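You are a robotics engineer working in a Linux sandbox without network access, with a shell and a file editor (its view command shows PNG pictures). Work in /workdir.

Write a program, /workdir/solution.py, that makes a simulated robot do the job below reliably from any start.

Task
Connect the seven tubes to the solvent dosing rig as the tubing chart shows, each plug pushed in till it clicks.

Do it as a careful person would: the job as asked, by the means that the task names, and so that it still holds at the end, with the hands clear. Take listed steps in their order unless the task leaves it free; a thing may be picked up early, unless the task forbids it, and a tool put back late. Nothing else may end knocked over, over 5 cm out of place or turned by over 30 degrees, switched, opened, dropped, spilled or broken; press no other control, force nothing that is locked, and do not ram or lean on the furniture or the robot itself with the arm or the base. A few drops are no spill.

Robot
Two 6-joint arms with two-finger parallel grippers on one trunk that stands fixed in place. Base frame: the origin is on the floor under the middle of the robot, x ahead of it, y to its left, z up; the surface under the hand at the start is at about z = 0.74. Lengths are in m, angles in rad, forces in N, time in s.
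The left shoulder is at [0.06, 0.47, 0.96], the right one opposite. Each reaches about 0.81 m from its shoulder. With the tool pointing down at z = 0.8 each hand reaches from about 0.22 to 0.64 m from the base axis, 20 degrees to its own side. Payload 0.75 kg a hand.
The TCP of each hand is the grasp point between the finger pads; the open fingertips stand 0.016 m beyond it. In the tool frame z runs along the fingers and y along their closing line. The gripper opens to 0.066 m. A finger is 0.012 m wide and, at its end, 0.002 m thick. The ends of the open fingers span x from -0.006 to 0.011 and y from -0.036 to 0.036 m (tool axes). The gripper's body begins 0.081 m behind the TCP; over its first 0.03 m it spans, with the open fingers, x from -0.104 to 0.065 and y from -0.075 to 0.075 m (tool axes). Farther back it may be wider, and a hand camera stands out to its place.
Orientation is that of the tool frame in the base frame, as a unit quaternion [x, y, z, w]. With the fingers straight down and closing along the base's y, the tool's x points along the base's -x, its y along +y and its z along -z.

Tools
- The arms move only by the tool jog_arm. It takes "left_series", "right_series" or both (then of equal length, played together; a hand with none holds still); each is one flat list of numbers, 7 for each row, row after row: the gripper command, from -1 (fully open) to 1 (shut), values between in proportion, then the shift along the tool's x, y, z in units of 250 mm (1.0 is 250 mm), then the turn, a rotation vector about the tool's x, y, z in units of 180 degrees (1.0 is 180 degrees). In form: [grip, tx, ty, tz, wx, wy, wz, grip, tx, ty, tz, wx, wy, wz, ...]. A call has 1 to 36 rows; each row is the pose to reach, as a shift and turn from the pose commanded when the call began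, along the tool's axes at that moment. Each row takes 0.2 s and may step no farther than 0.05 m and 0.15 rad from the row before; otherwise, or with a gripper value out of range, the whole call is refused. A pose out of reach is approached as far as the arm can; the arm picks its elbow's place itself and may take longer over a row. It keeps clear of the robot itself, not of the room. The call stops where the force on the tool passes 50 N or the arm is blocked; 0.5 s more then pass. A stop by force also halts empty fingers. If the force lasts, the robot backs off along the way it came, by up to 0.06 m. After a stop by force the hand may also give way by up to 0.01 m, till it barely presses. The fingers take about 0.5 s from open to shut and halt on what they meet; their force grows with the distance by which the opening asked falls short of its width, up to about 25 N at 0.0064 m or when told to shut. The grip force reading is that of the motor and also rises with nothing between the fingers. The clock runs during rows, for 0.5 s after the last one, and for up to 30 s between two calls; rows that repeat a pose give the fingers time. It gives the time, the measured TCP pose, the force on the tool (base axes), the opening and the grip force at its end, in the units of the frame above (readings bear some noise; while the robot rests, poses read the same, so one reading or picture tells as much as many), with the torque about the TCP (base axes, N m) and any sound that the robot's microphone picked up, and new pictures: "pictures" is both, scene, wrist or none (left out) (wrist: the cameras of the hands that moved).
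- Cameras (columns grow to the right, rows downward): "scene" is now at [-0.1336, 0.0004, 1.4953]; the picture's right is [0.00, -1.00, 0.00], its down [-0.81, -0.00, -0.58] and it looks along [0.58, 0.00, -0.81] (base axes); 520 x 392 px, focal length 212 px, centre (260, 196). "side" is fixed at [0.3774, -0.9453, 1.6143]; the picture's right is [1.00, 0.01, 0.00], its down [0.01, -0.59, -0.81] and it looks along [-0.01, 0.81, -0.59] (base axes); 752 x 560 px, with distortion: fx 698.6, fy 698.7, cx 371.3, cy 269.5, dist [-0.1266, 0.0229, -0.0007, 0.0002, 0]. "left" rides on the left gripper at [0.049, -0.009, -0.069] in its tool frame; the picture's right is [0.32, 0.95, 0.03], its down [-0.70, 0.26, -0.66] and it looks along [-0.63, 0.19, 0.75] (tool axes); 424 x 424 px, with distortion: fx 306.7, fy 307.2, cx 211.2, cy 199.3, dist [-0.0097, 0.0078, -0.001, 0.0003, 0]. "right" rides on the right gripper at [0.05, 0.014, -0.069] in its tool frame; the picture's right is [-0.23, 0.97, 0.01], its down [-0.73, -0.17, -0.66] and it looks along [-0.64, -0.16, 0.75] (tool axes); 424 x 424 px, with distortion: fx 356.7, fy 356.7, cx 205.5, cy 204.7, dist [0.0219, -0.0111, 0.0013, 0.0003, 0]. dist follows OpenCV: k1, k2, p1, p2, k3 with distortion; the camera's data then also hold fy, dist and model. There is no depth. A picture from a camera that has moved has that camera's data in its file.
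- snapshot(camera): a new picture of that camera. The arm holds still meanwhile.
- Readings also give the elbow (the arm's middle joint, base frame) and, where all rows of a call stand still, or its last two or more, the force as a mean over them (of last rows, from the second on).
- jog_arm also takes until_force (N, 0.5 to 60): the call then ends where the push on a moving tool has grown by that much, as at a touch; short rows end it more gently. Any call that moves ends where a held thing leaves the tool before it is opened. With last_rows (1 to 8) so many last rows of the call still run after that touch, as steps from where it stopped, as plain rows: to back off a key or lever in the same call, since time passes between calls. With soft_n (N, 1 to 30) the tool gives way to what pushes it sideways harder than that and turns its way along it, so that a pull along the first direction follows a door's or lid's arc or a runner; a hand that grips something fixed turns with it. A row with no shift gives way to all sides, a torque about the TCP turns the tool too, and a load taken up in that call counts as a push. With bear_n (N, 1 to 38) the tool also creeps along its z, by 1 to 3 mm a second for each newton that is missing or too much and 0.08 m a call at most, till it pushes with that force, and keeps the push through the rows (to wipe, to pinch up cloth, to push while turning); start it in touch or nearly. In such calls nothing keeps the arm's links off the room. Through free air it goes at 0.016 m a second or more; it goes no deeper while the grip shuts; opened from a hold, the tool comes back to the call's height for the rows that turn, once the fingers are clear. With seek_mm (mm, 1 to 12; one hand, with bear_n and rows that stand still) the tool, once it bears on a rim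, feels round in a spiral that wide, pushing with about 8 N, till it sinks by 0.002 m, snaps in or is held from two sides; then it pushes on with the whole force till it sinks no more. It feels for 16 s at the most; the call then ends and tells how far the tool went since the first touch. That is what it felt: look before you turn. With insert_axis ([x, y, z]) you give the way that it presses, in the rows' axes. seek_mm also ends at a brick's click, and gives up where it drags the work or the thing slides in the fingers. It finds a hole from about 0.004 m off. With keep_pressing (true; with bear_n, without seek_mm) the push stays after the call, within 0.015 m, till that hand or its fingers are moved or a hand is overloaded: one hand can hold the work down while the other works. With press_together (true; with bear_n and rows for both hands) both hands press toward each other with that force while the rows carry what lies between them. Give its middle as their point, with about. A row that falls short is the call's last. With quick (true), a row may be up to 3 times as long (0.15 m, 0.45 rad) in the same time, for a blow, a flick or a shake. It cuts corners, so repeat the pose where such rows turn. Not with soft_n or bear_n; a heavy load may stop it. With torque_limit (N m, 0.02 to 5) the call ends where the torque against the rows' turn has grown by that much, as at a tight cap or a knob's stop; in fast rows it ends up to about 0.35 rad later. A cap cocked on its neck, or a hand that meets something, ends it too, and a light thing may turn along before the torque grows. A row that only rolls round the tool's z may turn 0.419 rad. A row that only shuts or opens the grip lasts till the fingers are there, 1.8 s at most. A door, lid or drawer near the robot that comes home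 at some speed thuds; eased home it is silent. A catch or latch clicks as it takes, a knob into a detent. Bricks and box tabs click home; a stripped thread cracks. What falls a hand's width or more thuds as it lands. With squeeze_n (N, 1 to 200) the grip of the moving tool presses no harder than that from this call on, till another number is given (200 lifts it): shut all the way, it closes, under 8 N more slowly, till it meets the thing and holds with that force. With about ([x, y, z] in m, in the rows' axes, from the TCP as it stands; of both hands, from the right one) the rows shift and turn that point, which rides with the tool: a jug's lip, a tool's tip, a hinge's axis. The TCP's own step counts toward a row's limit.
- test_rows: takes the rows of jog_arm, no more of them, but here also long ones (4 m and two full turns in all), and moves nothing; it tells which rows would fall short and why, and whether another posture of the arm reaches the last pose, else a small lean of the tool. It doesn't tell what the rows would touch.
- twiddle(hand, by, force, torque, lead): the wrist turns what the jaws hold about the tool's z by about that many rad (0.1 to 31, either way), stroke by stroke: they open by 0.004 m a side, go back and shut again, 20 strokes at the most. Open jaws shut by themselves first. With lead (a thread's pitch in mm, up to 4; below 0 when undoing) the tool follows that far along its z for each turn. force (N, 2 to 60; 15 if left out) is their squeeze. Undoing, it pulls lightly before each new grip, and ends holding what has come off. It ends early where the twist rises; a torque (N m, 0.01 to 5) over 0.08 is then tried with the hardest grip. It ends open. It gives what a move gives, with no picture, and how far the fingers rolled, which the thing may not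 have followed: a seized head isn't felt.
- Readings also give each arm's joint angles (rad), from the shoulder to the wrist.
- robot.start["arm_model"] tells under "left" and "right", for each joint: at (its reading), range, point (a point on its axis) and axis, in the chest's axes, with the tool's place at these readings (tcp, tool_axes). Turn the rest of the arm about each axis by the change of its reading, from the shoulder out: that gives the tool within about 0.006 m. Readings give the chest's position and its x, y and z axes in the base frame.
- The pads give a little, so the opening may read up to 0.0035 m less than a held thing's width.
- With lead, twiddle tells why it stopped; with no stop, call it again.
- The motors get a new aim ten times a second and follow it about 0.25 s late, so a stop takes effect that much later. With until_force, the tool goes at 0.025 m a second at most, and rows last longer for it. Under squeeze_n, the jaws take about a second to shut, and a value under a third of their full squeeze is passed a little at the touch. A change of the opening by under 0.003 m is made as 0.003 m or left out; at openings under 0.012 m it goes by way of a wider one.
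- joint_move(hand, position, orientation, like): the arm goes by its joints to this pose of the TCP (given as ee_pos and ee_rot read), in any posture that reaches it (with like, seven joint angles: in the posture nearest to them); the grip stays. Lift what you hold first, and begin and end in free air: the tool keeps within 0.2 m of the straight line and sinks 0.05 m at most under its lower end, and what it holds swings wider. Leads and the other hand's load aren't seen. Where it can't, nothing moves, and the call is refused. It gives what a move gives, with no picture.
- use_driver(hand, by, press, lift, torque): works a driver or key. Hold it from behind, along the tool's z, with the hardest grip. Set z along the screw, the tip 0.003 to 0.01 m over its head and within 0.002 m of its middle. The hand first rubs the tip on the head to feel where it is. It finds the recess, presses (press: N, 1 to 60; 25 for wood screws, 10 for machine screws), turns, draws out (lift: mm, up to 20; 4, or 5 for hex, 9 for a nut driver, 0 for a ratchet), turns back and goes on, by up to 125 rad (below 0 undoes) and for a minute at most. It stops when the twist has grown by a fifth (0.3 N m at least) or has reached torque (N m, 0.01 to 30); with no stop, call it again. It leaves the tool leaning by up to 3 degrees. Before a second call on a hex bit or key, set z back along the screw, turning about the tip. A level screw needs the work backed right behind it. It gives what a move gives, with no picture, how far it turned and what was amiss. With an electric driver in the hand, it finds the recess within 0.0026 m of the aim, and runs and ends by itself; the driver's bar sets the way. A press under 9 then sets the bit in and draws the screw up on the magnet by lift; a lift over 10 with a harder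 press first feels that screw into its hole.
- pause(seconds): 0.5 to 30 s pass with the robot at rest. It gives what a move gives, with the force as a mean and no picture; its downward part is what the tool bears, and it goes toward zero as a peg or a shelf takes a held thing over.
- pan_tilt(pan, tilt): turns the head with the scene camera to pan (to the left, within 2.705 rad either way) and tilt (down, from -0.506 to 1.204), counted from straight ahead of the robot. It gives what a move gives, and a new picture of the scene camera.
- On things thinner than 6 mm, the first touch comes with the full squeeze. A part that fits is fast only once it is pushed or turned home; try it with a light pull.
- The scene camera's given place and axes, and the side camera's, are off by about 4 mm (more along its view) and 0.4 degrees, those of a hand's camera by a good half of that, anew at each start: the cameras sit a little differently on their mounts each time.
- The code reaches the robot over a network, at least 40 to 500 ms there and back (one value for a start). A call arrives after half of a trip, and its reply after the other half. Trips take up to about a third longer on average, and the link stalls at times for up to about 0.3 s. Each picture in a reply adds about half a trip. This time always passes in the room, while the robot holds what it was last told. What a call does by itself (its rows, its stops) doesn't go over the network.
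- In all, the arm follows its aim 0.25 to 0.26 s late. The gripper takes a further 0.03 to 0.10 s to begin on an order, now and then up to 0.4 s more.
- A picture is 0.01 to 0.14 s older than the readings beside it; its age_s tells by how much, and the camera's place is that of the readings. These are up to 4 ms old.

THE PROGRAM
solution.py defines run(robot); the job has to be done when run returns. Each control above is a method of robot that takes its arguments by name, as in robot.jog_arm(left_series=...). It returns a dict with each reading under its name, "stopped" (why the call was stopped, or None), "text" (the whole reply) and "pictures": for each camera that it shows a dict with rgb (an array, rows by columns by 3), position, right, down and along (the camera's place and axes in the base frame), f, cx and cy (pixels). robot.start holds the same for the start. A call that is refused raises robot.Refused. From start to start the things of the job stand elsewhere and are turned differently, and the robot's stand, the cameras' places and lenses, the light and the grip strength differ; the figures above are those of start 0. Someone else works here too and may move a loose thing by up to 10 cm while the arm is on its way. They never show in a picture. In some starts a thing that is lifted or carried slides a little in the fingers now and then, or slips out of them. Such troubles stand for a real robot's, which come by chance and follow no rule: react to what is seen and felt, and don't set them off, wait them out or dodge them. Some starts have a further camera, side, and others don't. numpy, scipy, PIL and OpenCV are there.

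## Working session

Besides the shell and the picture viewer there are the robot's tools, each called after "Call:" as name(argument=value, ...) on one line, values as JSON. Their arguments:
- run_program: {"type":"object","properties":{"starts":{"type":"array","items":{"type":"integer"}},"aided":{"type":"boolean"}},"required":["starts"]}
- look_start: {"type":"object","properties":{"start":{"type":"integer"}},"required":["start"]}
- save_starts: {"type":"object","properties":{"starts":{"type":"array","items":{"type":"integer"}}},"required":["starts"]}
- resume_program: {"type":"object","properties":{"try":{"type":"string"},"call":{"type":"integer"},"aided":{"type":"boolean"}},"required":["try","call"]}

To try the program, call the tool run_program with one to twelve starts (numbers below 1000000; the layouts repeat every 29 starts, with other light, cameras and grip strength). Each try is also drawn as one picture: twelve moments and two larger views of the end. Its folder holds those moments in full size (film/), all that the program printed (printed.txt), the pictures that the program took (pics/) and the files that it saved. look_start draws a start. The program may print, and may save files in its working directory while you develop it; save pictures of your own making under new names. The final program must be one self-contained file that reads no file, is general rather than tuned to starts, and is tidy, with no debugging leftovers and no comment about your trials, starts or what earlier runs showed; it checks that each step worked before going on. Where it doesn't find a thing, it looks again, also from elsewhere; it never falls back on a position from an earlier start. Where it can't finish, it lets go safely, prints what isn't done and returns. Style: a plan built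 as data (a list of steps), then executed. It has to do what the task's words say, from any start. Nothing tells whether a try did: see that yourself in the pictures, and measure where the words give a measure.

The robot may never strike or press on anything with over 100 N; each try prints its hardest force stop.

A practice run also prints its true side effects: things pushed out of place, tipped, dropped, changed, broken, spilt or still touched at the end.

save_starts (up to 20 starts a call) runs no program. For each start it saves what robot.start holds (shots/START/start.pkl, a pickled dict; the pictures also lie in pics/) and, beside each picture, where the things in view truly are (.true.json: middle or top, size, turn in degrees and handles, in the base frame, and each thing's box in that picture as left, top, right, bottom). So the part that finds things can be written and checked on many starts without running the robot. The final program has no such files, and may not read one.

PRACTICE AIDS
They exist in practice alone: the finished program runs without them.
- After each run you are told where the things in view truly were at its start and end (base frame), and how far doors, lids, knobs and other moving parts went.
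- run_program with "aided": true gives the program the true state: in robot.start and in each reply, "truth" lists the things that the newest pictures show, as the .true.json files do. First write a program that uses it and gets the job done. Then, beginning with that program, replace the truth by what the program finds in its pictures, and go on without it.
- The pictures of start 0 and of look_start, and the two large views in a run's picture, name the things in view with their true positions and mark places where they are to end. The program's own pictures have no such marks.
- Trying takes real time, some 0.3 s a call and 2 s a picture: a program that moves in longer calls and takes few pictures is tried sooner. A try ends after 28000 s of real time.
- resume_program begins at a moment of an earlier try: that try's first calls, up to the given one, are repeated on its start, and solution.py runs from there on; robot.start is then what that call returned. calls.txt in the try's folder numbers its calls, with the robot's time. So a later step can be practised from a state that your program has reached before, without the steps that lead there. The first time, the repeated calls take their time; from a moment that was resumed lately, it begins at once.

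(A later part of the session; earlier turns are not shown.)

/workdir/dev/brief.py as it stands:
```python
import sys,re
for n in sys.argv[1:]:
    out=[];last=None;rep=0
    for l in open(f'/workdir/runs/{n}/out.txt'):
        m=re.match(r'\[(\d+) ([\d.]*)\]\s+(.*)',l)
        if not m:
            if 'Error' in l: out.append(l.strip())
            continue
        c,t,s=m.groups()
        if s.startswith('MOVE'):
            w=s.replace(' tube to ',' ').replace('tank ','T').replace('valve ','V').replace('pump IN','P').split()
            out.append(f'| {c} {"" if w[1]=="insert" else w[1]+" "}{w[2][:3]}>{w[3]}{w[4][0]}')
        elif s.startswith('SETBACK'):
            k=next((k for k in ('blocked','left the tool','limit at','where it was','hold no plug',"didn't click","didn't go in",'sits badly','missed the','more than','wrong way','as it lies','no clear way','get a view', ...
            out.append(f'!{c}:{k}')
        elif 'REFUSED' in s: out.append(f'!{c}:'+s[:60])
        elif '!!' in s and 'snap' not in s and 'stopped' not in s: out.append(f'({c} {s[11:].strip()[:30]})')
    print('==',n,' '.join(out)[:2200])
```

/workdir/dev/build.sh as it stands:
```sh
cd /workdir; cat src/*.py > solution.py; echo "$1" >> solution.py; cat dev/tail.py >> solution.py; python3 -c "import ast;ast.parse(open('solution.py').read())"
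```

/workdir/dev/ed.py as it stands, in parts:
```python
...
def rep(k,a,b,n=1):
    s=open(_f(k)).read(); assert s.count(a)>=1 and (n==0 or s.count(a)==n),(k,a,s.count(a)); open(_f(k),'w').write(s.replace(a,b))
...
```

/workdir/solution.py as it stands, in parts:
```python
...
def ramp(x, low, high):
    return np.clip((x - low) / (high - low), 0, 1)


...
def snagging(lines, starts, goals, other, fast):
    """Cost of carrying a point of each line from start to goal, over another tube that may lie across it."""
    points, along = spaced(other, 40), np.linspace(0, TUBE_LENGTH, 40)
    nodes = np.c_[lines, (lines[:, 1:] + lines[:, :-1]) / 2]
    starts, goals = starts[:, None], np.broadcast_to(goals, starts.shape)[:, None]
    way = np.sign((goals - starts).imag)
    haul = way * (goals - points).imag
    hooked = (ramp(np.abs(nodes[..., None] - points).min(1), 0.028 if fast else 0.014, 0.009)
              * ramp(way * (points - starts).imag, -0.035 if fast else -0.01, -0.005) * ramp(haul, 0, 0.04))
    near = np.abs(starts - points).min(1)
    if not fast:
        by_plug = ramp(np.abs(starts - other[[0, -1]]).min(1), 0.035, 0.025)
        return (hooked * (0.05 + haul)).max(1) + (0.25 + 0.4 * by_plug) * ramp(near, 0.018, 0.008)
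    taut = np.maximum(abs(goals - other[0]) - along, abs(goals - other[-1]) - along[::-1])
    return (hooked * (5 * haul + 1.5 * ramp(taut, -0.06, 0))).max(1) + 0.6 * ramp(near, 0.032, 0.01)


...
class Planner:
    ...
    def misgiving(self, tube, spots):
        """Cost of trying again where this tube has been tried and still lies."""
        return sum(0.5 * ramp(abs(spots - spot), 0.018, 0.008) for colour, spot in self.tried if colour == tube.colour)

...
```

View /workdir/v/a.png

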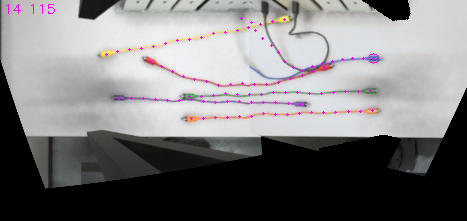

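```bash
cd /workdir && cp -r src src_v4 && cat dev/ed.py && python3 - <<'EOF'
exec(open('dev/ed.py').read())
rep('g',"(0.25 + 0.4 * by_plug)","(0.35 + 0.4 * by_plug)")
rep('g',"return sum(0.5 * ramp(abs(spots - spot), 0.018, 0.008)","return sum(0.8 * ramp(abs(spots - spot), 0.018, 0.008)")
EOF
bash dev/build.sh ""; tail -40 solution.py | head -14
```

```text
import glob
def _f(k): return glob.glob(f'/workdir/src/{k}_*.py')[0]
def rep(k,a,b,n=1):
    s=open(_f(k)).read(); assert s.count(a)>=1 and (n==0 or s.count(a)==n),(k,a,s.count(a)); open(_f(k),'w').write(s.replace(a,b))
def span(k,a,b,new):
    s=open(_f(k)).read(); assert s.count(a)==1,(k,a,s.count(a)); i=s.index(a); j=s.index(b,i+1) if b else len(s); open(_f(k),'w').write(s[:i]+new+s[j:])
def add(k,t): open(_f(k),'a').write(t)
            ("calibrate the right arm", job.calibrate, (right,)),
            ("calibrate the left arm", job.calibrate, (left,)),
            ("read the chart", job.study_chart, ()),
            ("connect and check the tubes", job.connect_all, ()),
            ("clear the hands", job.clear_hands, ())]
    for done, (_, step, arguments) in enumerate(plan):
        try:
            step(*arguments)
        except Exception as trouble:
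            note('GIVEUP', _tb.format_exc())
            return job.give_up([name for name, _, _ in plan[done:]], trouble)
    print("All seven tubes are connected as the chart shows.")
```

Call:
run_program(starts=[18,19,20,21,22,24,25,28,1,5], aided=true)

```text
start 18: the program ran to its end; ended at 1078 s after 455 calls; force stops 0; side effects: none; picture: runs/015_start18/film.png
truly, at the start (base frame, m): red tube middle [0.4, 0.213, 0.753]; red tube plug middle [0.383, 0.442, 0.754], turned 3.0 degrees; red tube plug middle [0.387, -0.011, 0.754], turned -15.0 degrees; orange tube middle [0.274, 0.022, 0.751]; orange tube plug middle [0.314, 0.232, 0.754], turned -26.0 degrees; orange tube plug middle [0.374, -0.159, 0.754], turned 59.0 degrees; yellow tube middle [0.46, 0.173, 0.752]; yellow tube plug middle [0.509, 0.397, 0.754], turned -12.0 degrees; yellow tube plug middle [0.479, -0.049, 0.754], turned 21.0 degrees; green tube middle [0.485, 0.178, 0.751]; green tube plug middle [0.447, 0.406, 0.754], turned 9.0 degrees; green tube plug middle [0.528, -0.05, 0.754], turned 11.0 degrees; blue tube middle [0.527, -0.004, 0.751]; blue tube plug middle [0.524, 0.226, 0.754], turned 3.0 degrees; blue tube plug middle [0.496, -0.231, 0.754], turned -20.0 degrees; purple tube middle [0.398, 0.253, 0.753]
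truly, at the end (base frame, m): red tube middle [0.445, 0.346, 0.77]; red tube plug middle [0.557, 0.447, 0.792], turned 88.0 degrees; red tube plug middle [0.554, 0.238, 0.792], turned 89.0 degrees; orange tube middle [0.442, 0.301, 0.772]; orange tube plug middle [0.554, 0.207, 0.792], turned 92.0 degrees; yellow tube middle [0.438, 0.302, 0.769]; yellow tube plug middle [0.556, 0.327, 0.792], turned -91.0 degrees; yellow tube plug middle [0.555, 0.269, 0.792], turned 92.0 degrees; green tube middle [0.444, 0.054, 0.768]; green tube plug middle [0.552, 0.146, 0.792], turned -90.0 degrees; green tube plug middle [0.548, -0.06, 0.792], turned 90.0 degrees; blue tube middle [0.459, 0.027, 0.767]; blue tube plug middle [0.553, 0.176, 0.792], turned -89.0 degrees; blue tube plug middle [0.547, -0.12, 0.792], turned 91.0 degrees; purple tube middle [0.453, -0.03, 0.774]; purple tube plug middle [0.551, 0.114, 0.792], turned -87.0 degrees
All seven tubes are connected as the chart shows.

start 19: the program ran to its end; ended at 1148 s after 454 calls; force stops 0; side effects: none; picture: runs/015_start19/film.png
truly, at the start (base frame, m): red tube middle [0.431, 0.229, 0.746]; red tube plug middle [0.529, 0.431, 0.75], turned -35.0 degrees; red tube plug middle [0.416, 0.006, 0.75], turned 11.0 degrees; orange tube middle [0.322, -0.035, 0.746]; orange tube plug middle [0.321, 0.196, 0.75], turned 1.0 degrees; orange tube plug middle [0.299, -0.263, 0.75], turned -16.0 degrees; yellow tube middle [0.514, 0.266, 0.746]; yellow tube plug middle [0.559, 0.492, 0.75], turned -11.0 degrees; yellow tube plug middle [0.468, 0.039, 0.75], turned -11.0 degrees; green tube middle [0.375, 0.137, 0.746]; green tube plug middle [0.441, 0.35, 0.75], turned -28.0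 degrees; green tube plug middle [0.422, -0.067, 0.75], turned 44.0 degrees; blue tube middle [0.516, 0.001, 0.748]; blue tube plug middle [0.445, 0.218, 0.75], turned 16.0 degrees; blue tube plug middle [0.541, -0.222, 0.75], turned 177.0 degrees; purple tube middle [0.339, 0.169, 0.747]
truly, at the end (base frame, m): red tube middle [0.455, 0.354, 0.763]; red tube plug middle [0.567, 0.454, 0.787], turned -89.0 degrees; red tube plug middle [0.564, 0.25, 0.787], turned 93.0 degrees; orange tube middle [0.449, 0.31, 0.769]; orange tube plug middle [0.566, 0.396, 0.787], turned -89.0 degrees; orange tube plug middle [0.563, 0.22, 0.787], turned 90.0 degrees; yellow tube middle [0.446, 0.318, 0.766]; yellow tube plug middle [0.565, 0.337, 0.787], turned -92.0 degrees; yellow tube plug middle [0.564, 0.28, 0.787], turned -90.0 degrees; green tube middle [0.451, 0.058, 0.765]; green tube plug middle [0.563, 0.16, 0.787], turned -87.0 degrees; green tube plug middle [0.561, -0.041, 0.787], turned 93.0 degrees; blue tube middle [0.468, 0.049, 0.764]; blue tube plug middle [0.564, 0.19, 0.787], turned -90.0 degrees; blue tube plug middle [0.561, -0.099, 0.787], turned -94.0 degrees; purple tube middle [0.522, -0.04, 0.787]
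All seven tubes are connected as the chart shows.

start 20: the program ran to its end; ended at 1075 s after 422 calls; force stops 0; side effects: none; picture: runs/015_start20/film.png
truly, at the start (base frame, m): red tube middle [0.431, 0.148, 0.749]; red tube plug middle [0.433, 0.376, 0.753], turned 16.0 degrees; red tube plug middle [0.38, -0.076, 0.753], turned -26.0 degrees; orange tube middle [0.241, 0.065, 0.74]; orange tube plug middle [0.31, 0.254, 0.753], turned -59.0 degrees; orange tube plug middle [0.288, -0.152, 0.753], turned 17.0 degrees; yellow tube middle [0.475, 0.133, 0.75]; yellow tube plug middle [0.516, 0.359, 0.753], turned -20.0 degrees; yellow tube plug middle [0.467, -0.097, 0.753], turned 4.0 degrees; green tube middle [0.357, 0.063, 0.749]; green tube plug middle [0.392, 0.293, 0.753], turned -9.0 degrees; green tube plug middle [0.323, -0.166, 0.753], turned -9.0 degrees; blue tube middle [0.501, 0.03, 0.751]; blue tube plug middle [0.499, 0.261, 0.753], turned 1.0 degrees; blue tube plug middle [0.502, -0.202, 0.753], turned 1.0 degrees; purple tube middle [0.351, 0.164, 0.749]
truly, at the end (base frame, m): red tube middle [0.46, 0.312, 0.766]; red tube plug middle [0.564, 0.205, 0.791], turned 90.0 degrees; orange tube middle [0.451, 0.272, 0.772]; orange tube plug middle [0.571, 0.355, 0.791], turned -92.0 degrees; orange tube plug middle [0.561, 0.174, 0.791], turned 87.0 degrees; yellow tube middle [0.448, 0.266, 0.768]; yellow tube plug middle [0.568, 0.295, 0.791], turned -93.0 degrees; yellow tube plug middle [0.565, 0.236, 0.791], turned -95.0 degrees; green tube middle [0.442, 0.011, 0.768]; green tube plug middle [0.559, 0.111, 0.791], turned -92.0 degrees; green tube plug middle [0.548, -0.096, 0.791], turned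 89.0 degrees; blue tube middle [0.461, -0.001, 0.767]; blue tube plug middle [0.56, 0.142, 0.791], turned -90.0 degrees; blue tube plug middle [0.544, -0.156, 0.791], turned 86.0 degrees; purple tube middle [0.453, -0.062, 0.772]; purple tube plug middle [0.557, 0.08, 0.791], turned -91.0 degrees
All seven tubes are connected as the chart shows.

start 21: the program ran to its end; ended at 950 s after 404 calls; force stops 0; side effects: none; picture: runs/015_start21/film.png
truly, at the start (base frame, m): red tube middle [0.455, 0.213, 0.749]; red tube plug middle [0.513, 0.434, 0.751], turned -3.0 degrees; red tube plug middle [0.395, -0.007, 0.751], turned -4.0 degrees; orange tube middle [0.304, 0.033, 0.75]; orange tube plug middle [0.286, 0.258, 0.751], turned -17.0 degrees; orange tube plug middle [0.301, -0.193, 0.751], turned -16.0 degrees; yellow tube middle [0.472, 0.164, 0.75]; yellow tube plug middle [0.449, 0.392, 0.751], turned 6.0 degrees; yellow tube plug middle [0.445, -0.06, 0.751], turned 158.0 degrees; green tube middle [0.377, 0.06, 0.748]; green tube plug middle [0.398, 0.29, 0.751], turned -5.0 degrees; green tube plug middle [0.356, -0.17, 0.751], turned -5.0 degrees; blue tube middle [0.517, -0.016, 0.748]; blue tube plug middle [0.537, 0.215, 0.751], turned -5.0 degrees; blue tube plug middle [0.497, -0.246, 0.751], turned -5.0 degrees; purple tube middle [0.306, 0.169, 0.749]
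truly, at the end (base frame, m): red tube middle [0.469, 0.296, 0.765]; red tube plug middle [0.591, 0.384, 0.788], turned -93.0 degrees; red tube plug middle [0.567, 0.182, 0.789], turned 84.0 degrees; orange tube middle [0.46, 0.249, 0.768]; orange tube plug middle [0.584, 0.326, 0.789], turned -95.0 degrees; orange tube plug middle [0.563, 0.152, 0.788], turned 86.0 degrees; yellow tube middle [0.461, 0.265, 0.766]; yellow tube plug middle [0.577, 0.268, 0.788], turned -97.0 degrees; yellow tube plug middle [0.571, 0.212, 0.788], turned -99.0 degrees; green tube middle [0.434, 0.004, 0.766]; green tube plug middle [0.556, 0.092, 0.788], turned -93.0 degrees; green tube plug middle [0.533, -0.106, 0.788], turned 87.0 degrees; blue tube middle [0.449, -0.01, 0.765]; blue tube plug middle [0.56, 0.122, 0.789], turned -93.0 degrees; blue tube plug middle [0.526, -0.164, 0.789], turned 84.0 degrees; purple tube middle [0.439, -0.064, 0.77]
All seven tubes are connected as the chart shows.

start 22: the program ran to its end; ended at 1351 s after 564 calls; force stops 2, the hardest at 69 N; side effects: none; picture: runs/015_start22/film.png
truly, at the start (base frame, m): red tube middle [0.368, 0.225, 0.734]; red tube plug middle [0.374, 0.455, 0.737], turned 1.0 degrees; red tube plug middle [0.327, -0.001, 0.737], turned -21.0 degrees; orange tube middle [0.316, 0.086, 0.733]; orange tube plug middle [0.276, 0.297, 0.737], turned 6.0 degrees; orange tube plug middle [0.268, -0.127, 0.737], turned -16.0 degrees; yellow tube middle [0.531, 0.221, 0.733]; yellow tube plug middle [0.541, 0.446, 0.737], turned 8.0 degrees; yellow tube plug middle [0.447, 0.011, 0.737], turned -31.0 degrees; green tube middle [0.274, 0.063, 0.734]; green tube plug middle [0.337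, 0.284, 0.737], turned -26.0 degrees; green tube plug middle [0.249, -0.161, 0.737], turned 12.0 degrees; blue tube middle [0.504, 0.016, 0.734]; blue tube plug middle [0.47, 0.237, 0.737], turned 25.0 degrees; blue tube plug middle [0.478, -0.211, 0.737], turned -3.0 degrees; purple tube middle [0.419, 0.121, 0.735]
truly, at the end (base frame, m): red tube middle [0.457, 0.318, 0.751]; red tube plug middle [0.574, 0.414, 0.774], turned -90.0 degrees; red tube plug middle [0.561, 0.21, 0.774], turned 88.0 degrees; orange tube middle [0.45, 0.263, 0.756]; orange tube plug middle [0.571, 0.355, 0.774], turned -93.0 degrees; orange tube plug middle [0.559, 0.18, 0.774], turned 85.0 degrees; yellow tube middle [0.447, 0.281, 0.754]; yellow tube plug middle [0.567, 0.297, 0.774], turned 83.0 degrees; yellow tube plug middle [0.563, 0.24, 0.774], turned 87.0 degrees; green tube middle [0.438, 0.005, 0.756]; green tube plug middle [0.554, 0.119, 0.774], turned 85.0 degrees; green tube plug middle [0.54, -0.081, 0.774], turned 87.0 degrees; blue tube middle [0.469, 0.039, 0.756]; blue tube plug middle [0.555, 0.149, 0.774], turned -94.0 degrees; blue tube plug middle [0.535, -0.14, 0.774], turned 90.0 degrees; purple tube middle [0.468, -0.049, 0.752]
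Setback: the left arm was stopped: stopped in row 4 (left hand): the force on the tool passed its limit at 69 N (the readings are from after the stop); the commanded pose is now the measured one
Setback: the left arm was stopped: stopped in row 3 (left hand): the force on the tool passed its limit at 56 N (the readings are from after the stop); the commanded pose is now the measured one
All seven tubes are connected as the chart shows.

start 24: the program ran to its end; ended at 1025 s after 409 calls; force stops 0; side effects: none; picture: runs/015_start24/film.png
truly, at the start (base frame, m): red tube middle [0.49, 0.255, 0.741]; red tube plug middle [0.454, 0.484, 0.745], turned 10.0 degrees; red tube plug middle [0.502, 0.024, 0.745], turned -4.0 degrees; orange tube middle [0.349, -0.03, 0.741]; orange tube plug middle [0.335, 0.2, 0.745], turned 8.0 degrees; orange tube plug middle [0.39, -0.252, 0.745], turned 29.0 degrees; yellow tube middle [0.42, 0.157, 0.741]; yellow tube plug middle [0.428, 0.388, 0.745], turned -2.0 degrees; yellow tube plug middle [0.432, -0.072, 0.745], turned 16.0 degrees; green tube middle [0.383, 0.116, 0.741]; green tube plug middle [0.364, 0.345, 0.745], turned 1.0 degrees; green tube plug middle [0.381, -0.116, 0.745], turned -1.0 degrees; blue tube middle [0.452, 0.112, 0.742]; blue tube plug middle [0.518, 0.328, 0.745], turned -24.0 degrees; blue tube plug middle [0.485, -0.097, 0.745], turned 28.0 degrees; purple tube middle [0.325, 0.169, 0.741]
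truly, at the end (base frame, m): red tube middle [0.496, 0.306, 0.76]; red tube plug middle [0.586, 0.434, 0.785], turned -94.0 degrees; red tube plug middle [0.574, 0.219, 0.784], turned 88.0 degrees; orange tube middle [0.462, 0.287, 0.762]; orange tube plug middle [0.582, 0.372, 0.784], turned -94.0 degrees; orange tube plug middle [0.571, 0.188, 0.783], turned 95.0 degrees; yellow tube middle [0.459, 0.289, 0.759]; yellow tube plug middle [0.579, 0.311, 0.783], turned -92.0 degrees; yellow tube plug middle [0.576, 0.251, 0.784], turned 88.0 degrees; green tube middle [0.451, 0.019, 0.758]; green tube plug middle [0.567, 0.124, 0.783], turned -87.0 degrees; green tube plug middle [0.555, -0.086, 0.784], turned 88.0 degrees; blue tube middle [0.472, 0.004, 0.757]; blue tube plug middle [0.569, 0.156, 0.783], turned -85.0 degrees; blue tube plug middle [0.551, -0.147, 0.784], turned 87.0 degrees; purple tube middle [0.461, -0.052, 0.766]
All seven tubes are connected as the chart shows.

start 25: the program ran to its end; ended at 1065 s after 428 calls; force stops 0; side effects: none; picture: runs/015_start25/film.png
truly, at the start (base frame, m): red tube middle [0.466, 0.125, 0.745]; red tube plug middle [0.431, 0.353, 0.749], turned 7.0 degrees; red tube plug middle [0.527, -0.097, 0.749], turned 23.0 degrees; orange tube middle [0.309, 0.075, 0.747]; orange tube plug middle [0.313, 0.302, 0.749], turned -6.0 degrees; orange tube plug middle [0.257, -0.147, 0.749], turned -17.0 degrees; yellow tube middle [0.464, 0.166, 0.746]; yellow tube plug middle [0.497, 0.367, 0.749], turned -60.0 degrees; yellow tube plug middle [0.437, -0.058, 0.749], turned -17.0 degrees; green tube middle [0.381, -0.071, 0.747]; green tube plug middle [0.377, 0.16, 0.749],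 turned 1.0 degrees; green tube plug middle [0.388, -0.302, 0.749], turned 2.0 degrees; blue tube middle [0.516, 0.003, 0.745]; blue tube plug middle [0.53, 0.23, 0.749], turned 4.0 degrees; blue tube plug middle [0.425, -0.191, 0.749], turned -61.0 degrees; purple tube middle [0.339, 0.056, 0.745]
truly, at the end (base frame, m): red tube middle [0.46, 0.284, 0.763]; red tube plug middle [0.58, 0.376, 0.786], turned -96.0 degrees; red tube plug middle [0.56, 0.173, 0.786], turned 87.0 degrees; orange tube middle [0.451, 0.237, 0.765]; orange tube plug middle [0.574, 0.318, 0.786], turned -94.0 degrees; orange tube plug middle [0.558, 0.143, 0.786], turned 88.0 degrees; yellow tube middle [0.453, 0.252, 0.763]; yellow tube plug middle [0.568, 0.26, 0.786], turned -94.0 degrees; yellow tube plug middle [0.564, 0.203, 0.786], turned 87.0 degrees; green tube middle [0.431, -0.012, 0.762]; green tube plug middle [0.552, 0.082, 0.786], turned -91.0 degrees; green tube plug middle [0.533, -0.117, 0.786], turned 87.0 degrees; blue tube middle [0.509, -0.048, 0.761]; blue tube plug middle [0.555, 0.112, 0.786], turned -93.0 degrees; blue tube plug middle [0.527, -0.176, 0.786], turned 84.0 degrees; purple tube middle [0.441, -0.075, 0.769]
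Setback with the yellow tube: the fingers hold no plug
All seven tubes are connected as the chart shows.

start 28: the program ran to its end; ended at 1141 s after 468 calls; force stops 0; side effects: none; picture: runs/015_start28/film.png
truly, at the start (base frame, m): red tube middle [0.407, 0.183, 0.745]; red tube plug middle [0.402, 0.413, 0.748], turned -1.0 degrees; red tube plug middle [0.386, -0.045, 0.748], turned -18.0 degrees; orange tube middle [0.302, 0.083, 0.745]; orange tube plug middle [0.322, 0.31, 0.748], turned -10.0 degrees; orange tube plug middle [0.247, -0.136, 0.748], turned -13.0 degrees; yellow tube middle [0.476, 0.1, 0.745]; yellow tube plug middle [0.463, 0.33, 0.748], turned 4.0 degrees; yellow tube plug middle [0.469, -0.13, 0.748], turned -9.0 degrees; green tube middle [0.414, -0.059, 0.745]; green tube plug middle [0.372, 0.165, 0.748], turned 9.0 degrees; green tube plug middle [0.487, -0.267, 0.748], turned 17.0 degrees; blue tube middle [0.514, 0.018, 0.745]; blue tube plug middle [0.535, 0.249, 0.748], turned -5.0 degrees; blue tube plug middle [0.493, -0.212, 0.748], turned -7.0 degrees; purple tube middle [0.351, 0.125, 0.745]
truly, at the end (base frame, m): red tube middle [0.459, 0.29, 0.761]; red tube plug middle [0.578, 0.383, 0.785], turned -91.0 degrees; red tube plug middle [0.561, 0.18, 0.784], turned 91.0 degrees; orange tube middle [0.453, 0.25, 0.766]; orange tube plug middle [0.573, 0.325, 0.785], turned -94.0 degrees; orange tube plug middle [0.559, 0.15, 0.785], turned 85.0 degrees; yellow tube middle [0.449, 0.244, 0.762]; yellow tube plug middle [0.568, 0.267, 0.785], turned -93.0 degrees; yellow tube plug middle [0.564, 0.21, 0.785], turned 88.0 degrees; green tube middle [0.435, 0.0, 0.769]; green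 tube plug middle [0.553, 0.09, 0.785], turned 85.0 degrees; green tube plug middle [0.536, -0.109, 0.784], turned 80.0 degrees; blue tube middle [0.449, -0.016, 0.761]; blue tube plug middle [0.556, 0.12, 0.784], turned -88.0 degrees; blue tube plug middle [0.532, -0.168, 0.785], turned 89.0 degrees; purple tube middle [0.44, -0.074, 0.771]
All seven tubes are connected as the chart shows.

start 1: the program ran to its end; ended at 1070 s after 428 calls; force stops 0; side effects: none; picture: runs/015_start1/film.png
truly, at the start (base frame, m): red tube middle [0.376, 0.202, 0.755]; red tube plug middle [0.421, 0.426, 0.755], turned -14.0 degrees; red tube plug middle [0.406, -0.015, 0.756], turned 28.0 degrees; orange tube middle [0.293, -0.053, 0.753]; orange tube plug middle [0.331, 0.176, 0.756], turned -14.0 degrees; orange tube plug middle [0.261, -0.283, 0.755], turned -8.0 degrees; yellow tube middle [0.546, 0.168, 0.753]; yellow tube plug middle [0.545, 0.385, 0.756], turned -147.0 degrees; yellow tube plug middle [0.524, -0.061, 0.755], turned -5.0 degrees; green tube middle [0.365, 0.049, 0.752]; green tube plug middle [0.377, 0.28, 0.755], turned -9.0 degrees; green tube plug middle [0.343, -0.18, 0.755], turned -13.0 degrees; blue tube middle [0.495, 0.04, 0.752]; blue tube plug middle [0.497, 0.27, 0.755], turned 9.0 degrees; blue tube plug middle [0.456, -0.187, 0.755], turned -12.0 degrees; purple tube middle [0.32, 0.151, 0.752]
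truly, at the end (base frame, m): red tube middle [0.464, 0.3, 0.772]; red tube plug middle [0.585, 0.393, 0.794], turned -92.0 degrees; red tube plug middle [0.563, 0.183, 0.794], turned 85.0 degrees; orange tube middle [0.456, 0.257, 0.774]; orange tube plug middle [0.579, 0.333, 0.794], turned -96.0 degrees; orange tube plug middle [0.559, 0.152, 0.795], turned -90.0 degrees; yellow tube middle [0.462, 0.275, 0.77]; yellow tube plug middle [0.573, 0.273, 0.794], turned 79.0 degrees; yellow tube plug middle [0.567, 0.214, 0.794], turned 84.0 degrees; green tube middle [0.432, -0.001, 0.77]; green tube plug middle [0.553, 0.089, 0.794], turned -95.0 degrees; green tube plug middle [0.531, -0.117, 0.794], turned 83.0 degrees; blue tube middle [0.449, -0.019, 0.77]; blue tube plug middle [0.557, 0.12, 0.794], turned -94.0 degrees; blue tube plug middle [0.524, -0.178, 0.794], turned 85.0 degrees; purple tube middle [0.438, -0.079, 0.777]
Setback with the yellow tube: the plug sits badly in the fingers
All seven tubes are connected as the chart shows.

start 5: the program ran to its end; ended at 1076 s after 428 calls; force stops 0; side effects: none; picture: runs/015_start5/film.png
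truly, at the start (base frame, m): red tube middle [0.437, 0.208, 0.742]; red tube plug middle [0.405, 0.436, 0.745], turned 9.0 degrees; red tube plug middle [0.467, -0.02, 0.745], turned 4.0 degrees; orange tube middle [0.225, 0.021, 0.741]; orange tube plug middle [0.229, 0.245, 0.745], turned -12.0 degrees; orange tube plug middle [0.225, -0.206, 0.745], turned -8.0 degrees; yellow tube middle [0.43, 0.107, 0.744]; yellow tube plug middle [0.467, 0.333, 0.745], turned -20.0 degrees; yellow tube plug middle [0.397, -0.121, 0.745], turned -6.0 degrees; green tube middle [0.3, -0.04, 0.741]; green tube plug middle [0.33, 0.188, 0.745], turned -2.0 degrees; green tube plug middle [0.272, -0.269, 0.745], turned -3.0 degrees; blue tube middle [0.446, -0.01, 0.741]; blue tube plug middle [0.495, 0.216, 0.745], turned -12.0 degrees; blue tube plug middle [0.397, -0.235, 0.745], turned -12.0 degrees; purple tube middle [0.278, 0.1, 0.742]
truly, at the end (base frame, m): red tube middle [0.418, 0.279, 0.759]; red tube plug middle [0.539, 0.368, 0.781], turned -95.0 degrees; red tube plug middle [0.517, 0.167, 0.781], turned 87.0 degrees; orange tube middle [0.413, 0.247, 0.761]; orange tube plug middle [0.533, 0.311, 0.781], turned -95.0 degrees; orange tube plug middle [0.514, 0.138, 0.781], turned 86.0 degrees; yellow tube middle [0.409, 0.227, 0.758]; yellow tube plug middle [0.527, 0.253, 0.781], turned -95.0 degrees; yellow tube plug middle [0.52, 0.197, 0.781], turned 88.0 degrees; green tube middle [0.385, -0.007, 0.759]; green tube plug middle [0.507, 0.078, 0.782], turned -96.0 degrees; green tube plug middle [0.484, -0.119, 0.781], turned 84.0 degrees; blue tube middle [0.399, -0.024, 0.758]; blue tube plug middle [0.51, 0.108, 0.782], turned -96.0 degrees; blue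 tube plug middle [0.477, -0.176, 0.781], turned 85.0 degrees; purple tube middle [0.392, -0.081, 0.761]
Setback with the blue tube: the fingers hold no plug
All seven tubes are connected as the chart shows.
```

```bash
cd /workdir && python3 dev/brief.py 015_start22 015_start1 015_start25 015_start5; grep -n -B6 -A3 'SETBACK' runs/015_start22/out.txt | cut -c1-220; tail -qn1 runs/015*/out.txt
```

```text
== 015_start22 | 26 drag gre>V5l | 39 drag yel>V1r | 53 drag bla>Pr | 66 drag bla>Pr | 82 drag bla>VOUTl | 94 bla>VOUTl | 114 bla>Pr | 136 drag blu>T5r | 149 blu>T5r | 171 blu>V4l | 194 drag yel>V1l !206:limit at !207:limit at | 209 drag yel>V1l | 223 drag gre>T4l | 237 drag pur>T6r | 252 drag yel>T3l | 265 gre>T4r | 292 gre>V5l | 316 drag yel>T3l | 330 yel>V1l | 353 yel>T3l | 375 drag ora>T2l | 389 drag red>T1l | 403 red>V2l | 426 red>T1l | 448 drag pur>T6r | 461 pur>T6r | 482 pur>V6l | 504 ora>T2l | 528 ora>V3l
== 015_start1 | 24 drag yel>T3l | 37 yel>V1l !45:sits badly | 51 yel>V1l | 74 yel>T3l | 94 red>T1l | 116 red>V2l | 137 drag bla>Pr | 150 bla>VOUTl | 175 bla>Pr | 198 drag blu>T5r | 211 blu>V4l | 232 blu>T5r | 253 drag gre>T4r | 267 gre>V5l | 289 gre>T4r | 311 pur>T6r | 332 drag ora>T2l | 347 ora>T2l | 369 ora>V3l | 395 pur>V6l
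== 015_start25 | 24 drag bla>Pr | 37 bla>VOUTl | 59 bla>Pr | 83 gre>V5l | 105 gre>T4r | 129 rake blu>V4l | 141 blu>V4l | 164 blu>T5r | 188 drag red>T1l | 203 drag yel>T3l | 219 yel>V1l !225:hold no plug | 231 yel>T3l | 255 yel>V1l | 278 red>V2l | 300 red>T1l | 321 pur>T6r | 348 pur>V6l | 371 ora>T2l | 392 ora>V3l
== 015_start5 | 26 blu>V4l !32:hold no plug | 36 yel>T3l | 58 yel>V1l | 81 drag red>T1l | 94 drag blu>T5l | 108 red>V2l | 130 red>T1l | 152 blu>T5r | 173 blu>V4l | 196 drag bla>Pr | 211 drag pur>T6r | 223 pur>V6l | 243 pur>T6r | 264 gre>V5l | 286 gre>T4r | 310 drag ora>T2l | 324 ora>T2l | 347 ora>V3l | 369 bla>Pr | 390 bla>VOUTl
107-[194 491.9] plan pur15:0.10 gre*15:0.61 yel*!0:4.42 red*15:0.39 ora0:0.17
108-[194 491.9] MOVE drag yellow tube to valve 1 left 8 (-0.072+0.015j) (-0.09+0j) 0
109-[196 502.4] close yellow [-0.3  0.7 -4.4] None match None crowd 0.0
110-[199 506.0] lowered [ 2.3 -1.5  2.3] [ 0.4 -0.6 -0.1] [1.3, -1.5, 3.1]
111-[200 507.6] pinched 0.0022 1.3
112-[206 516.4]    !! jog_arm stopped in row 4 (left hand): the force on the tool passed its limit at 69 N (the readings are from after the stop); the commanded pose is now the measured one 
113:[206 516.4] SETBACK None the left arm was stopped: stopped in row 4 (left hand): the force on the tool passed its limit at 69 N (the readings are from after the stop); the commanded pose is now the measured one 
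114-[207 517.6]    !! jog_arm stopped in row 3 (left hand): the force on the tool passed its limit at 56 N (the readings are from after the stop); the commanded pose is now the measured one 
115:[207 517.6] SETBACK None the left arm was stopped: stopped in row 3 (left hand): the force on the tool passed its limit at 56 N (the readings are from after the stop); the commanded pose is now the measured one 
116-[209 523.9] survey 2 2 red45 ora45 yel45 gre46 blu45 pur41 bla44 -0.312
117-[209 523.9] plan pur*0:0.40 gre*15:0.54 red*15:0.39 yel*0:2.07 ora*0:0.37
118-[209 523.9] MOVE drag yellow tube to valve 1 left 12 (-0.232-0.04j) (-0.02+0j) 39
[428 1070.2] cpu 90.686314352 384904
[455 1077.7] cpu 94.232757254 369364
[454 1148.1] cpu 96.150502106 373888
[422 1075.2] cpu 95.366449422 405476
[404 950.0] cpu 66.972791019 427144
[564 1350.6] cpu 160.749703598 407624
[409 1025.1] cpu 77.927602422 396612
[428 1064.8] cpu 132.589877913 393880
[468 1141.0] cpu 112.642874874 404108
[428 1075.5] cpu 112.794615828 414840
```

```bash
cd /workdir && cat src/c_arm.py
```

```text
# ----------------------------------------------------------------------- arms

OPEN, SHUT = 66 * MM, 0.0
FINGERTIPS = np.array([(8, -33.5, 17), (8, 33.5, 17)]) * MM
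SAG = np.array([0, 17, 10, 0, -1, 0]) * 1e-3
PLAY = np.array([3.5, 12, 10, 4, 4, 5]) * 1e-3
RUN_UP = np.array([12, 36, 36, 14, 14, 18]) * 1e-3
STIFFNESS = np.array([90.0, 265, 227, 60, 100, 36])
ERROR_SPREAD = np.r_[np.array([1, 1, 1, 3, 3, 3, 0.25, 0.25, 0.25]) * DEG, [2 * MM] * 3]
ROW_SHIFT, ROW_TURN, MOST_ROWS = 0.04, 0.125, 36


class Setback(Exception):
    """A step did not work this time."""


@cache
def hand_outline(opening):
    """Corner points of the fingers, the gripper's body and its camera, in the tool frame."""
    fingers = [(x, side * (opening / 2 / MM + y), z)
               for z, xs, thick in ((17, (-3, 8), 2), (0, (-10, 13), 10), (-25, (-21, 20), 18), (-50, (-32, 27), 28))
               for x in xs for y in (0, thick) for side in (-1, 1)]
    rail = [(x, y, z) for x, y, z in product(range(-40, 21, 10), range(-75, 76, 15), (-74, -100)) if abs(y) == 75 or x in (-40, 20)]
    camera = product((65,), (-30, 30), (-70, -95))
    bracket = product((-110, -85, -60), (-25, 25), (-88, -135))
    wrist = product((-45, 45), (-45, 45), (-160, -240))
    return np.array([*fingers, *rail, *camera, *bracket, *wrist]) * MM


class Arm:
    """One arm: its readings, its calibration and the pose last commanded."""

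    def __init__(self, robot, name):
        self.robot, self.name = robot, name
        self.chain = Chain(robot.start["arm_model"][name], robot.start["chest position"])
        self.side = np.sign(self.chain.shoulder[1])
        self.error = np.zeros(12)  # joint offsets, then the camera's turn and shift on its mount
        self.sounds = []
        self.fingers = None
        self.hold = None
        self.opening = OPEN
        self.take(robot.start)
        self.aim = self.q.copy()
        place, axes = self.chain.pose(self.q)
        self.eye = (robot.start["pictures"][name]["position"] - place) @ axes

    def take(self, reply):
        q = self.chain.from_reading(reply[self.name + "_joint angles"])
        miss = reply[self.name + "_ee_pos"] - self.chain.pose(q)[0]
        levers = self.chain.levers(q)
        self.q = q + levers @ np.linalg.solve(levers.T @ levers + 1e-4 * np.eye(3), miss)
        self.gap = reply[self.name + "_finger_gap"]
        self.sounds.append(str(reply.get("heard") or ""))
        self.reply = reply

    def heard(self, *words):
        """Whether such a sound has come since it was last asked for."""
        before, self.sounds = self.sounds, [sound for sound in self.sounds if not any(word in sound for word in words)]
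        return len(self.sounds) < len(before)

    def order(self, control, **arguments):
        try:
            self.take(control(**arguments))
        except self.robot.Refused as refusal:
            raise Setback(f"the {self.name} arm refused a move: {refusal}") from refusal
        if self.reply["stopped"]:
            self.aim = self.q.copy()
            raise Setback(f"the {self.name} arm was stopped: {self.reply['stopped']}")

    @property
    def posture(self):
        """The true joint angles."""
        return self.q + self.error[:6]

    @property
    def place(self):
        return self.chain.pose(self.posture)[0]

    @property
    def axes(self):
        return self.chain.pose(self.posture)[1]

    @property
    def intended(self):
        """The posture that the last command stands for."""
        return self.aim + SAG + self.error[:6]

    def aim_for(self, posture):
        return posture - self.error[:6] - SAG

    def moved(self, posture, shift):
        """That posture with its tool shifted."""
        place, axes = self.chain.pose(posture)
        posture = self.chain.joints(place + shift, axes)
        if posture is None:
            raise Setback(f"the {self.name} arm can't reach that far")
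        return posture

    def balls(self, posture):
        """Middles of balls, 0.05 m in radius, that cover the forearm and the hand."""
        place, axes = self.chain.pose(posture)
        hand = np.array([(0, 0, -20), (0, 45, -80), (0, -45, -80), (-75, 0, -110), (30, 0, -90), (0, 0, -140)]) * MM
        return np.r_[np.linspace(*self.chain.elbow_and_wrist(posture), 6), place + hand @ axes.T]

    def camera_pose(self, view, error):
        place, axes = self.chain.pose(view.q + error[:6])
        return place + axes @ (view.mount[0] + error[9:]), axes @ turn(error[6:9]) @ view.mount[1]

    def view(self):
        """The hand camera's picture at this pose, with the camera where it truly is."""
        pictures = self.reply.get("pictures") or {}
        if self.name not in pictures:
            pictures = self.robot.snapshot(camera=self.name)["pictures"]
        view = Picture(pictures[self.name])
        place, axes = self.chain.pose(self.q)
        view.q, view.mount = self.q, ((view.place - place) @ axes, axes.T @ view.axes)
        view.place, view.axes = self.camera_pose(view, self.error)
        view.fingers = self.fingers
        return view

    def swing_to(self, posture):
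        """Go by the joints through free air; this also pins down the commanded pose."""
        aim = self.aim_for(posture)
        place, axes = self.chain.pose(aim)
        self.order(self.robot.joint_move, hand=self.name, position=place.tolist(), like=self.chain.to_reading(aim),
                   orientation=Rotation.from_matrix(axes).as_quat().tolist())
        self.aim = aim

    def play(self, aims, opening=None, picture=False):
        """Run the motors through a list of aims, a row each."""
        if opening is not None:
            self.opening = opening
        aims = self.in_short_steps(aims)
        for first in range(0, len(aims), MOST_ROWS):
            part = aims[first:first + MOST_ROWS]
            origin, frame = self.chain.pose(self.aim)
            rows = [(2 * self.opening / -OPEN + 1, *((place - origin) @ frame / 0.25), *(turn_vector(frame.T @ axes) / np.pi))
                    for place, axes in map(self.chain.pose, part)]
            call = {self.name + "_series": np.ravel(rows).tolist()}
            if picture and first + MOST_ROWS >= len(aims):
                call["pictures"] = "wrist"
            self.order(self.robot.jog_arm, **call)
            self.aim = part[-1]

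    def in_short_steps(self, aims):
        steps, last = [], self.aim
        for aim in aims:
            steps += self.between(last, aim, 1.15)
            last = aim
        return steps

    def between(self, start, end, stride=1.0):
        """Postures on the joints' straight way to end, close enough to be rows."""
        count = 1
        while True:
            way = np.linspace(start, end, count + 1)
            poses = [self.chain.pose(q) for q in way]
            widest = max(max(np.linalg.norm(b[0] - a[0]) / ROW_SHIFT, np.linalg.norm(turn_vector(a[1].T @ b[1])) / ROW_TURN)
                         for a, b in zip(poses, poses[1:])) / stride
            if widest <= 1:
                return list(way[1:])
            count = max(count + 1, int(count * widest))

    def straight(self, start, end, shift=ROW_SHIFT):
        """Postures on the TCP's straight way between two postures, or None if the arm can't follow it."""
        (p0, r0), (p1, r1) = self.chain.pose(start), self.chain.pose(end)
        twist = turn_vector(r0.T @ r1)
        count = int(max(np.linalg.norm(p1 - p0) / shift, np.linalg.norm(twist) / ROW_TURN)) + 1
        way = [self.chain.joints(p0 + (p1 - p0) * t, r0 @ turn(twist * t)) for t in np.arange(1, count + 1) / count]
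        if min(map(self.chain.ease, way)) < -0.05 or np.abs(np.diff([start, *way], axis=0)).max() > 0.35:
            return None
        return way


class Workspace:
    """Both arms and the rig: finds poses and ways that keep clear of everything fixed."""

    def __init__(self, robot):
        self.robot = robot
        self.arms = [Arm(robot, "left"), Arm(robot, "right")]
        self.rig = None
        self.seated = set()

    def other(self, arm):
        return self.arms[arm is self.arms[0]]

    def clearance(self, place, axes, opening, seated=None):
        """Room between the hand and the rig, its plugs, the chart and the robot's stand."""
        points = place + hand_outline(opening) @ axes.T
        boxes = np.array([*RIG_BOXES, *(SEATED_BOX + PORT_Y[i] * np.array([0, 0, 1, 1, 0]) for i in seated or self.seated)])
        return min(box_distance(self.rig.local(points), boxes), box_distance(points, ROBOT_STAND) - 0.01)

    def apart(self, arm, posture):
        mine, theirs = arm.balls(posture), self.other(arm).balls(self.other(arm).posture)
        return np.linalg.norm(mine[:, None] - theirs, axis=-1).min() > 0.135

    def reach(self, arm, place, axes, opening, room, seated=None):
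        """The posture for a tool pose if it is an easy one with that much room, else None."""
        posture = arm.chain.joints(place, axes)
        if posture is None or min(arm.chain.ease(posture), arm.chain.ease(arm.aim_for(posture))) < 0.05:
            return None
        return posture if self.clearance(place, axes, opening, seated) >= room else None

    def way(self, arm, goal):
        """Postures that lead to goal, no lower and no nearer to anything than need be."""
        start = arm.intended
        ends = [arm.chain.pose(q) for q in (start, goal)]
        room = min(0.02, *(self.clearance(*pose, arm.opening) - 2 * MM for pose in ends))
        floor = min(self.rig.table + 0.075, *(pose[0][2] - 5 * MM for pose in ends))

        def clear(posture):
            place, axes = arm.chain.pose(posture)
            return place[2] > floor and self.clearance(place, axes, arm.opening) > room and self.apart(arm, posture)

        def leg(a, b):
            return next((way for way in (arm.straight(a, b), arm.between(a, b)) if way and all(map(clear, way))), None)

        direct = leg(start, goal)
        if direct:
            return direct
        for (back, rise), share in product(((0.04, 0.02), (0, 0.06), (0.09, 0.04), (0.04, 0.12), (0.1, 0.2)), (0.5, 0, 1)):
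            place, axes = arm.chain.pose(start + share * (goal - start))
            via = self.reach(arm, place - back * self.rig.inward + rise * UP, axes, arm.opening, room)
            first = via is not None and leg(start, via)
            second = first and leg(via, goal)
            if second:
                return first + second
        raise Setback(f"no clear way for the {arm.name} arm")

    def go(self, arm, goal, opening=None, picture=False, slow=False):
        way = self.way(arm, goal)
        if slow:
            way = [q for a, b in zip([arm.intended] + way, way) for q in ((a + b) / 2, b)]
        arm.play([arm.aim_for(q) for q in way + way[-1:] * picture], opening, picture)

    def draw_up(self, arm, goal, senses):
        """Go to goal with every joint turning in the given sense at the end; gives the joints' lag."""
        run_up = goal - senses * (RUN_UP - PLAY)
        aims = [arm.aim_for(q) for q in self.way(arm, run_up)]
        arm.play(aims + list(np.linspace(aims[-1], arm.aim_for(goal + senses * PLAY), 3)))
        return arm.posture - arm.aim

    def viewpoint(self, arm, target, distance, yaw, pitch, sight=(0, 0, 0.005)):
        """A posture near the one asked for, from which the camera sees target past the tool point sight."""
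        changes = sorted(product((0, 1, -1, 2, -2, 3, -3), (0, 1, -1, 2), (0, 1, -1, 2, -2), (0, 1, 2)),
                         key=lambda change: np.square(change).sum())
        for d_yaw, d_pitch, roll, d_distance in changes:
            axes = tool_axes(yaw + 0.25 * d_yaw, pitch + 8 * DEG * d_pitch, 14 * DEG * roll)
            place = target - axes @ (arm.eye + (distance + 0.025 * d_distance) * unit(sight - arm.eye))
            posture = self.reach(arm, place, axes, OPEN, 0.025) if place[2] > self.rig.table + 0.06 else None
            if posture is not None and self.apart(arm, posture):
                return posture
        raise Setback(f"the {arm.name} camera can't get a view")

    def look(self, arm, *args, **kwargs):
        self.go(arm, self.viewpoint(arm, *args, **kwargs), OPEN, picture=True)
        return arm.view()

    def rest_posture(self, arm):
        return arm.chain.joints(arm.chain.shoulder + (0.27, 0.03 * arm.side, 0.07), tool_axes(-arm.side * 0.9, 10 * DEG))

    def rest(self, arm):
        if np.abs(arm.intended - self.rest_posture(arm)).max() > 0.05:
            self.go(arm, self.rest_posture(arm), OPEN)


# ---------------------------------------------------------------- calibration

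class Calibration:
    """Fits the rig's pose and both arms' errors to the rig's marks and the fingertips as seen."""

    def __init__(self, space):
        self.space = space
        self.rough = space.rig.state
        self.views = {arm: [] for arm in space.arms}
        self.marks = []
        self.tips = []

    def add(self, arm, view):
        """Take in a view of the rig; gives the number of marks found in it."""
        self.views[arm].append(view)
        fresh = not any(seen[0] is arm for seen in self.marks)
        if fresh and lock_on(view, self.space.rig) < 1.0:
            return 0
        found = {i: find_mark(view, self.space.rig, i, (9 if i < len(PORT_Y) else 14) * MM) for i in range(len(RIG_MARKS))}
        found = {i: pixel for i, pixel in found.items() if pixel is not None}
        if len(found) < (3 if fresh else 1):
            return 0
        self.marks.append((arm, view, list(found), np.array(list(found.values()))))
        self.solve()
        return len(found)

    def add_fingers(self, arm):
        """The open fingers are what stays dark in all views; their tips tie the camera to the hand."""
        views = self.views[arm]
        bright = np.sort([view.value / np.percentile(view.value, 80) for view in views], axis=0)[-2].astype(np.float32)
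        arm.fingers = cv2.dilate(cv2.morphologyEx(np.uint8(bright < 0.5), cv2.MORPH_OPEN, np.ones((5, 5))),
                                 np.ones((9, 9))) > 0
        x, y = square_grid(3 * MM, 0.1 * MM)
        corner = (y < 0) | (x > -0.22 * y)
        x, y = square_grid(11 * MM, 0.1 * MM)
        for tip in FINGERTIPS:
            pixels = views[0].project(tip + np.stack([x, np.sign(tip[1]) * y, 0 * x], -1), views[0].mount)
            cell, fit = best_match(cv2.remap(bright, pixels.astype(np.float32), None, cv2.INTER_LINEAR), corner)
            if fit > 0.85:
                self.tips.append((arm, views[0], tip, pixels[cell]))
        self.solve()

    def solve(self):
        arms = self.space.arms

        def misses(x):
            rig, errors = Rig(x[:5]), dict(zip(arms, x[5:].reshape(2, 12)))
            parts = [view.project(rig.at(RIG_MARKS[indices]), arm.camera_pose(view, errors[arm])) - pixels
                     for arm, view, indices, pixels in self.marks]
            parts += [view.project(tip, (view.mount[0] + errors[arm][9:], turn(errors[arm][6:9]) @ view.mount[1])) - pixel
                      for arm, view, tip, pixel in self.tips]
            return np.concatenate([part.ravel() / 0.5 for part in parts] + [(x - prior) / spread])

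        prior = np.r_[self.rough, np.zeros(24)]
        spread = np.r_[0.015, 0.015, 0.01, 0.03, 0.04, ERROR_SPREAD, ERROR_SPREAD]
        fit = least_squares(misses, np.r_[self.space.rig.state, arms[0].error, arms[1].error],
                            x_scale=spread, loss="soft_l1", f_scale=1.5, max_nfev=15, ftol=1e-3)
        self.space.rig = Rig(fit.x[:5])
        arms[0].error, arms[1].error = fit.x[5:].reshape(2, 12)
        self.miss = np.median(np.abs(fit.fun[:-len(prior)]))
```

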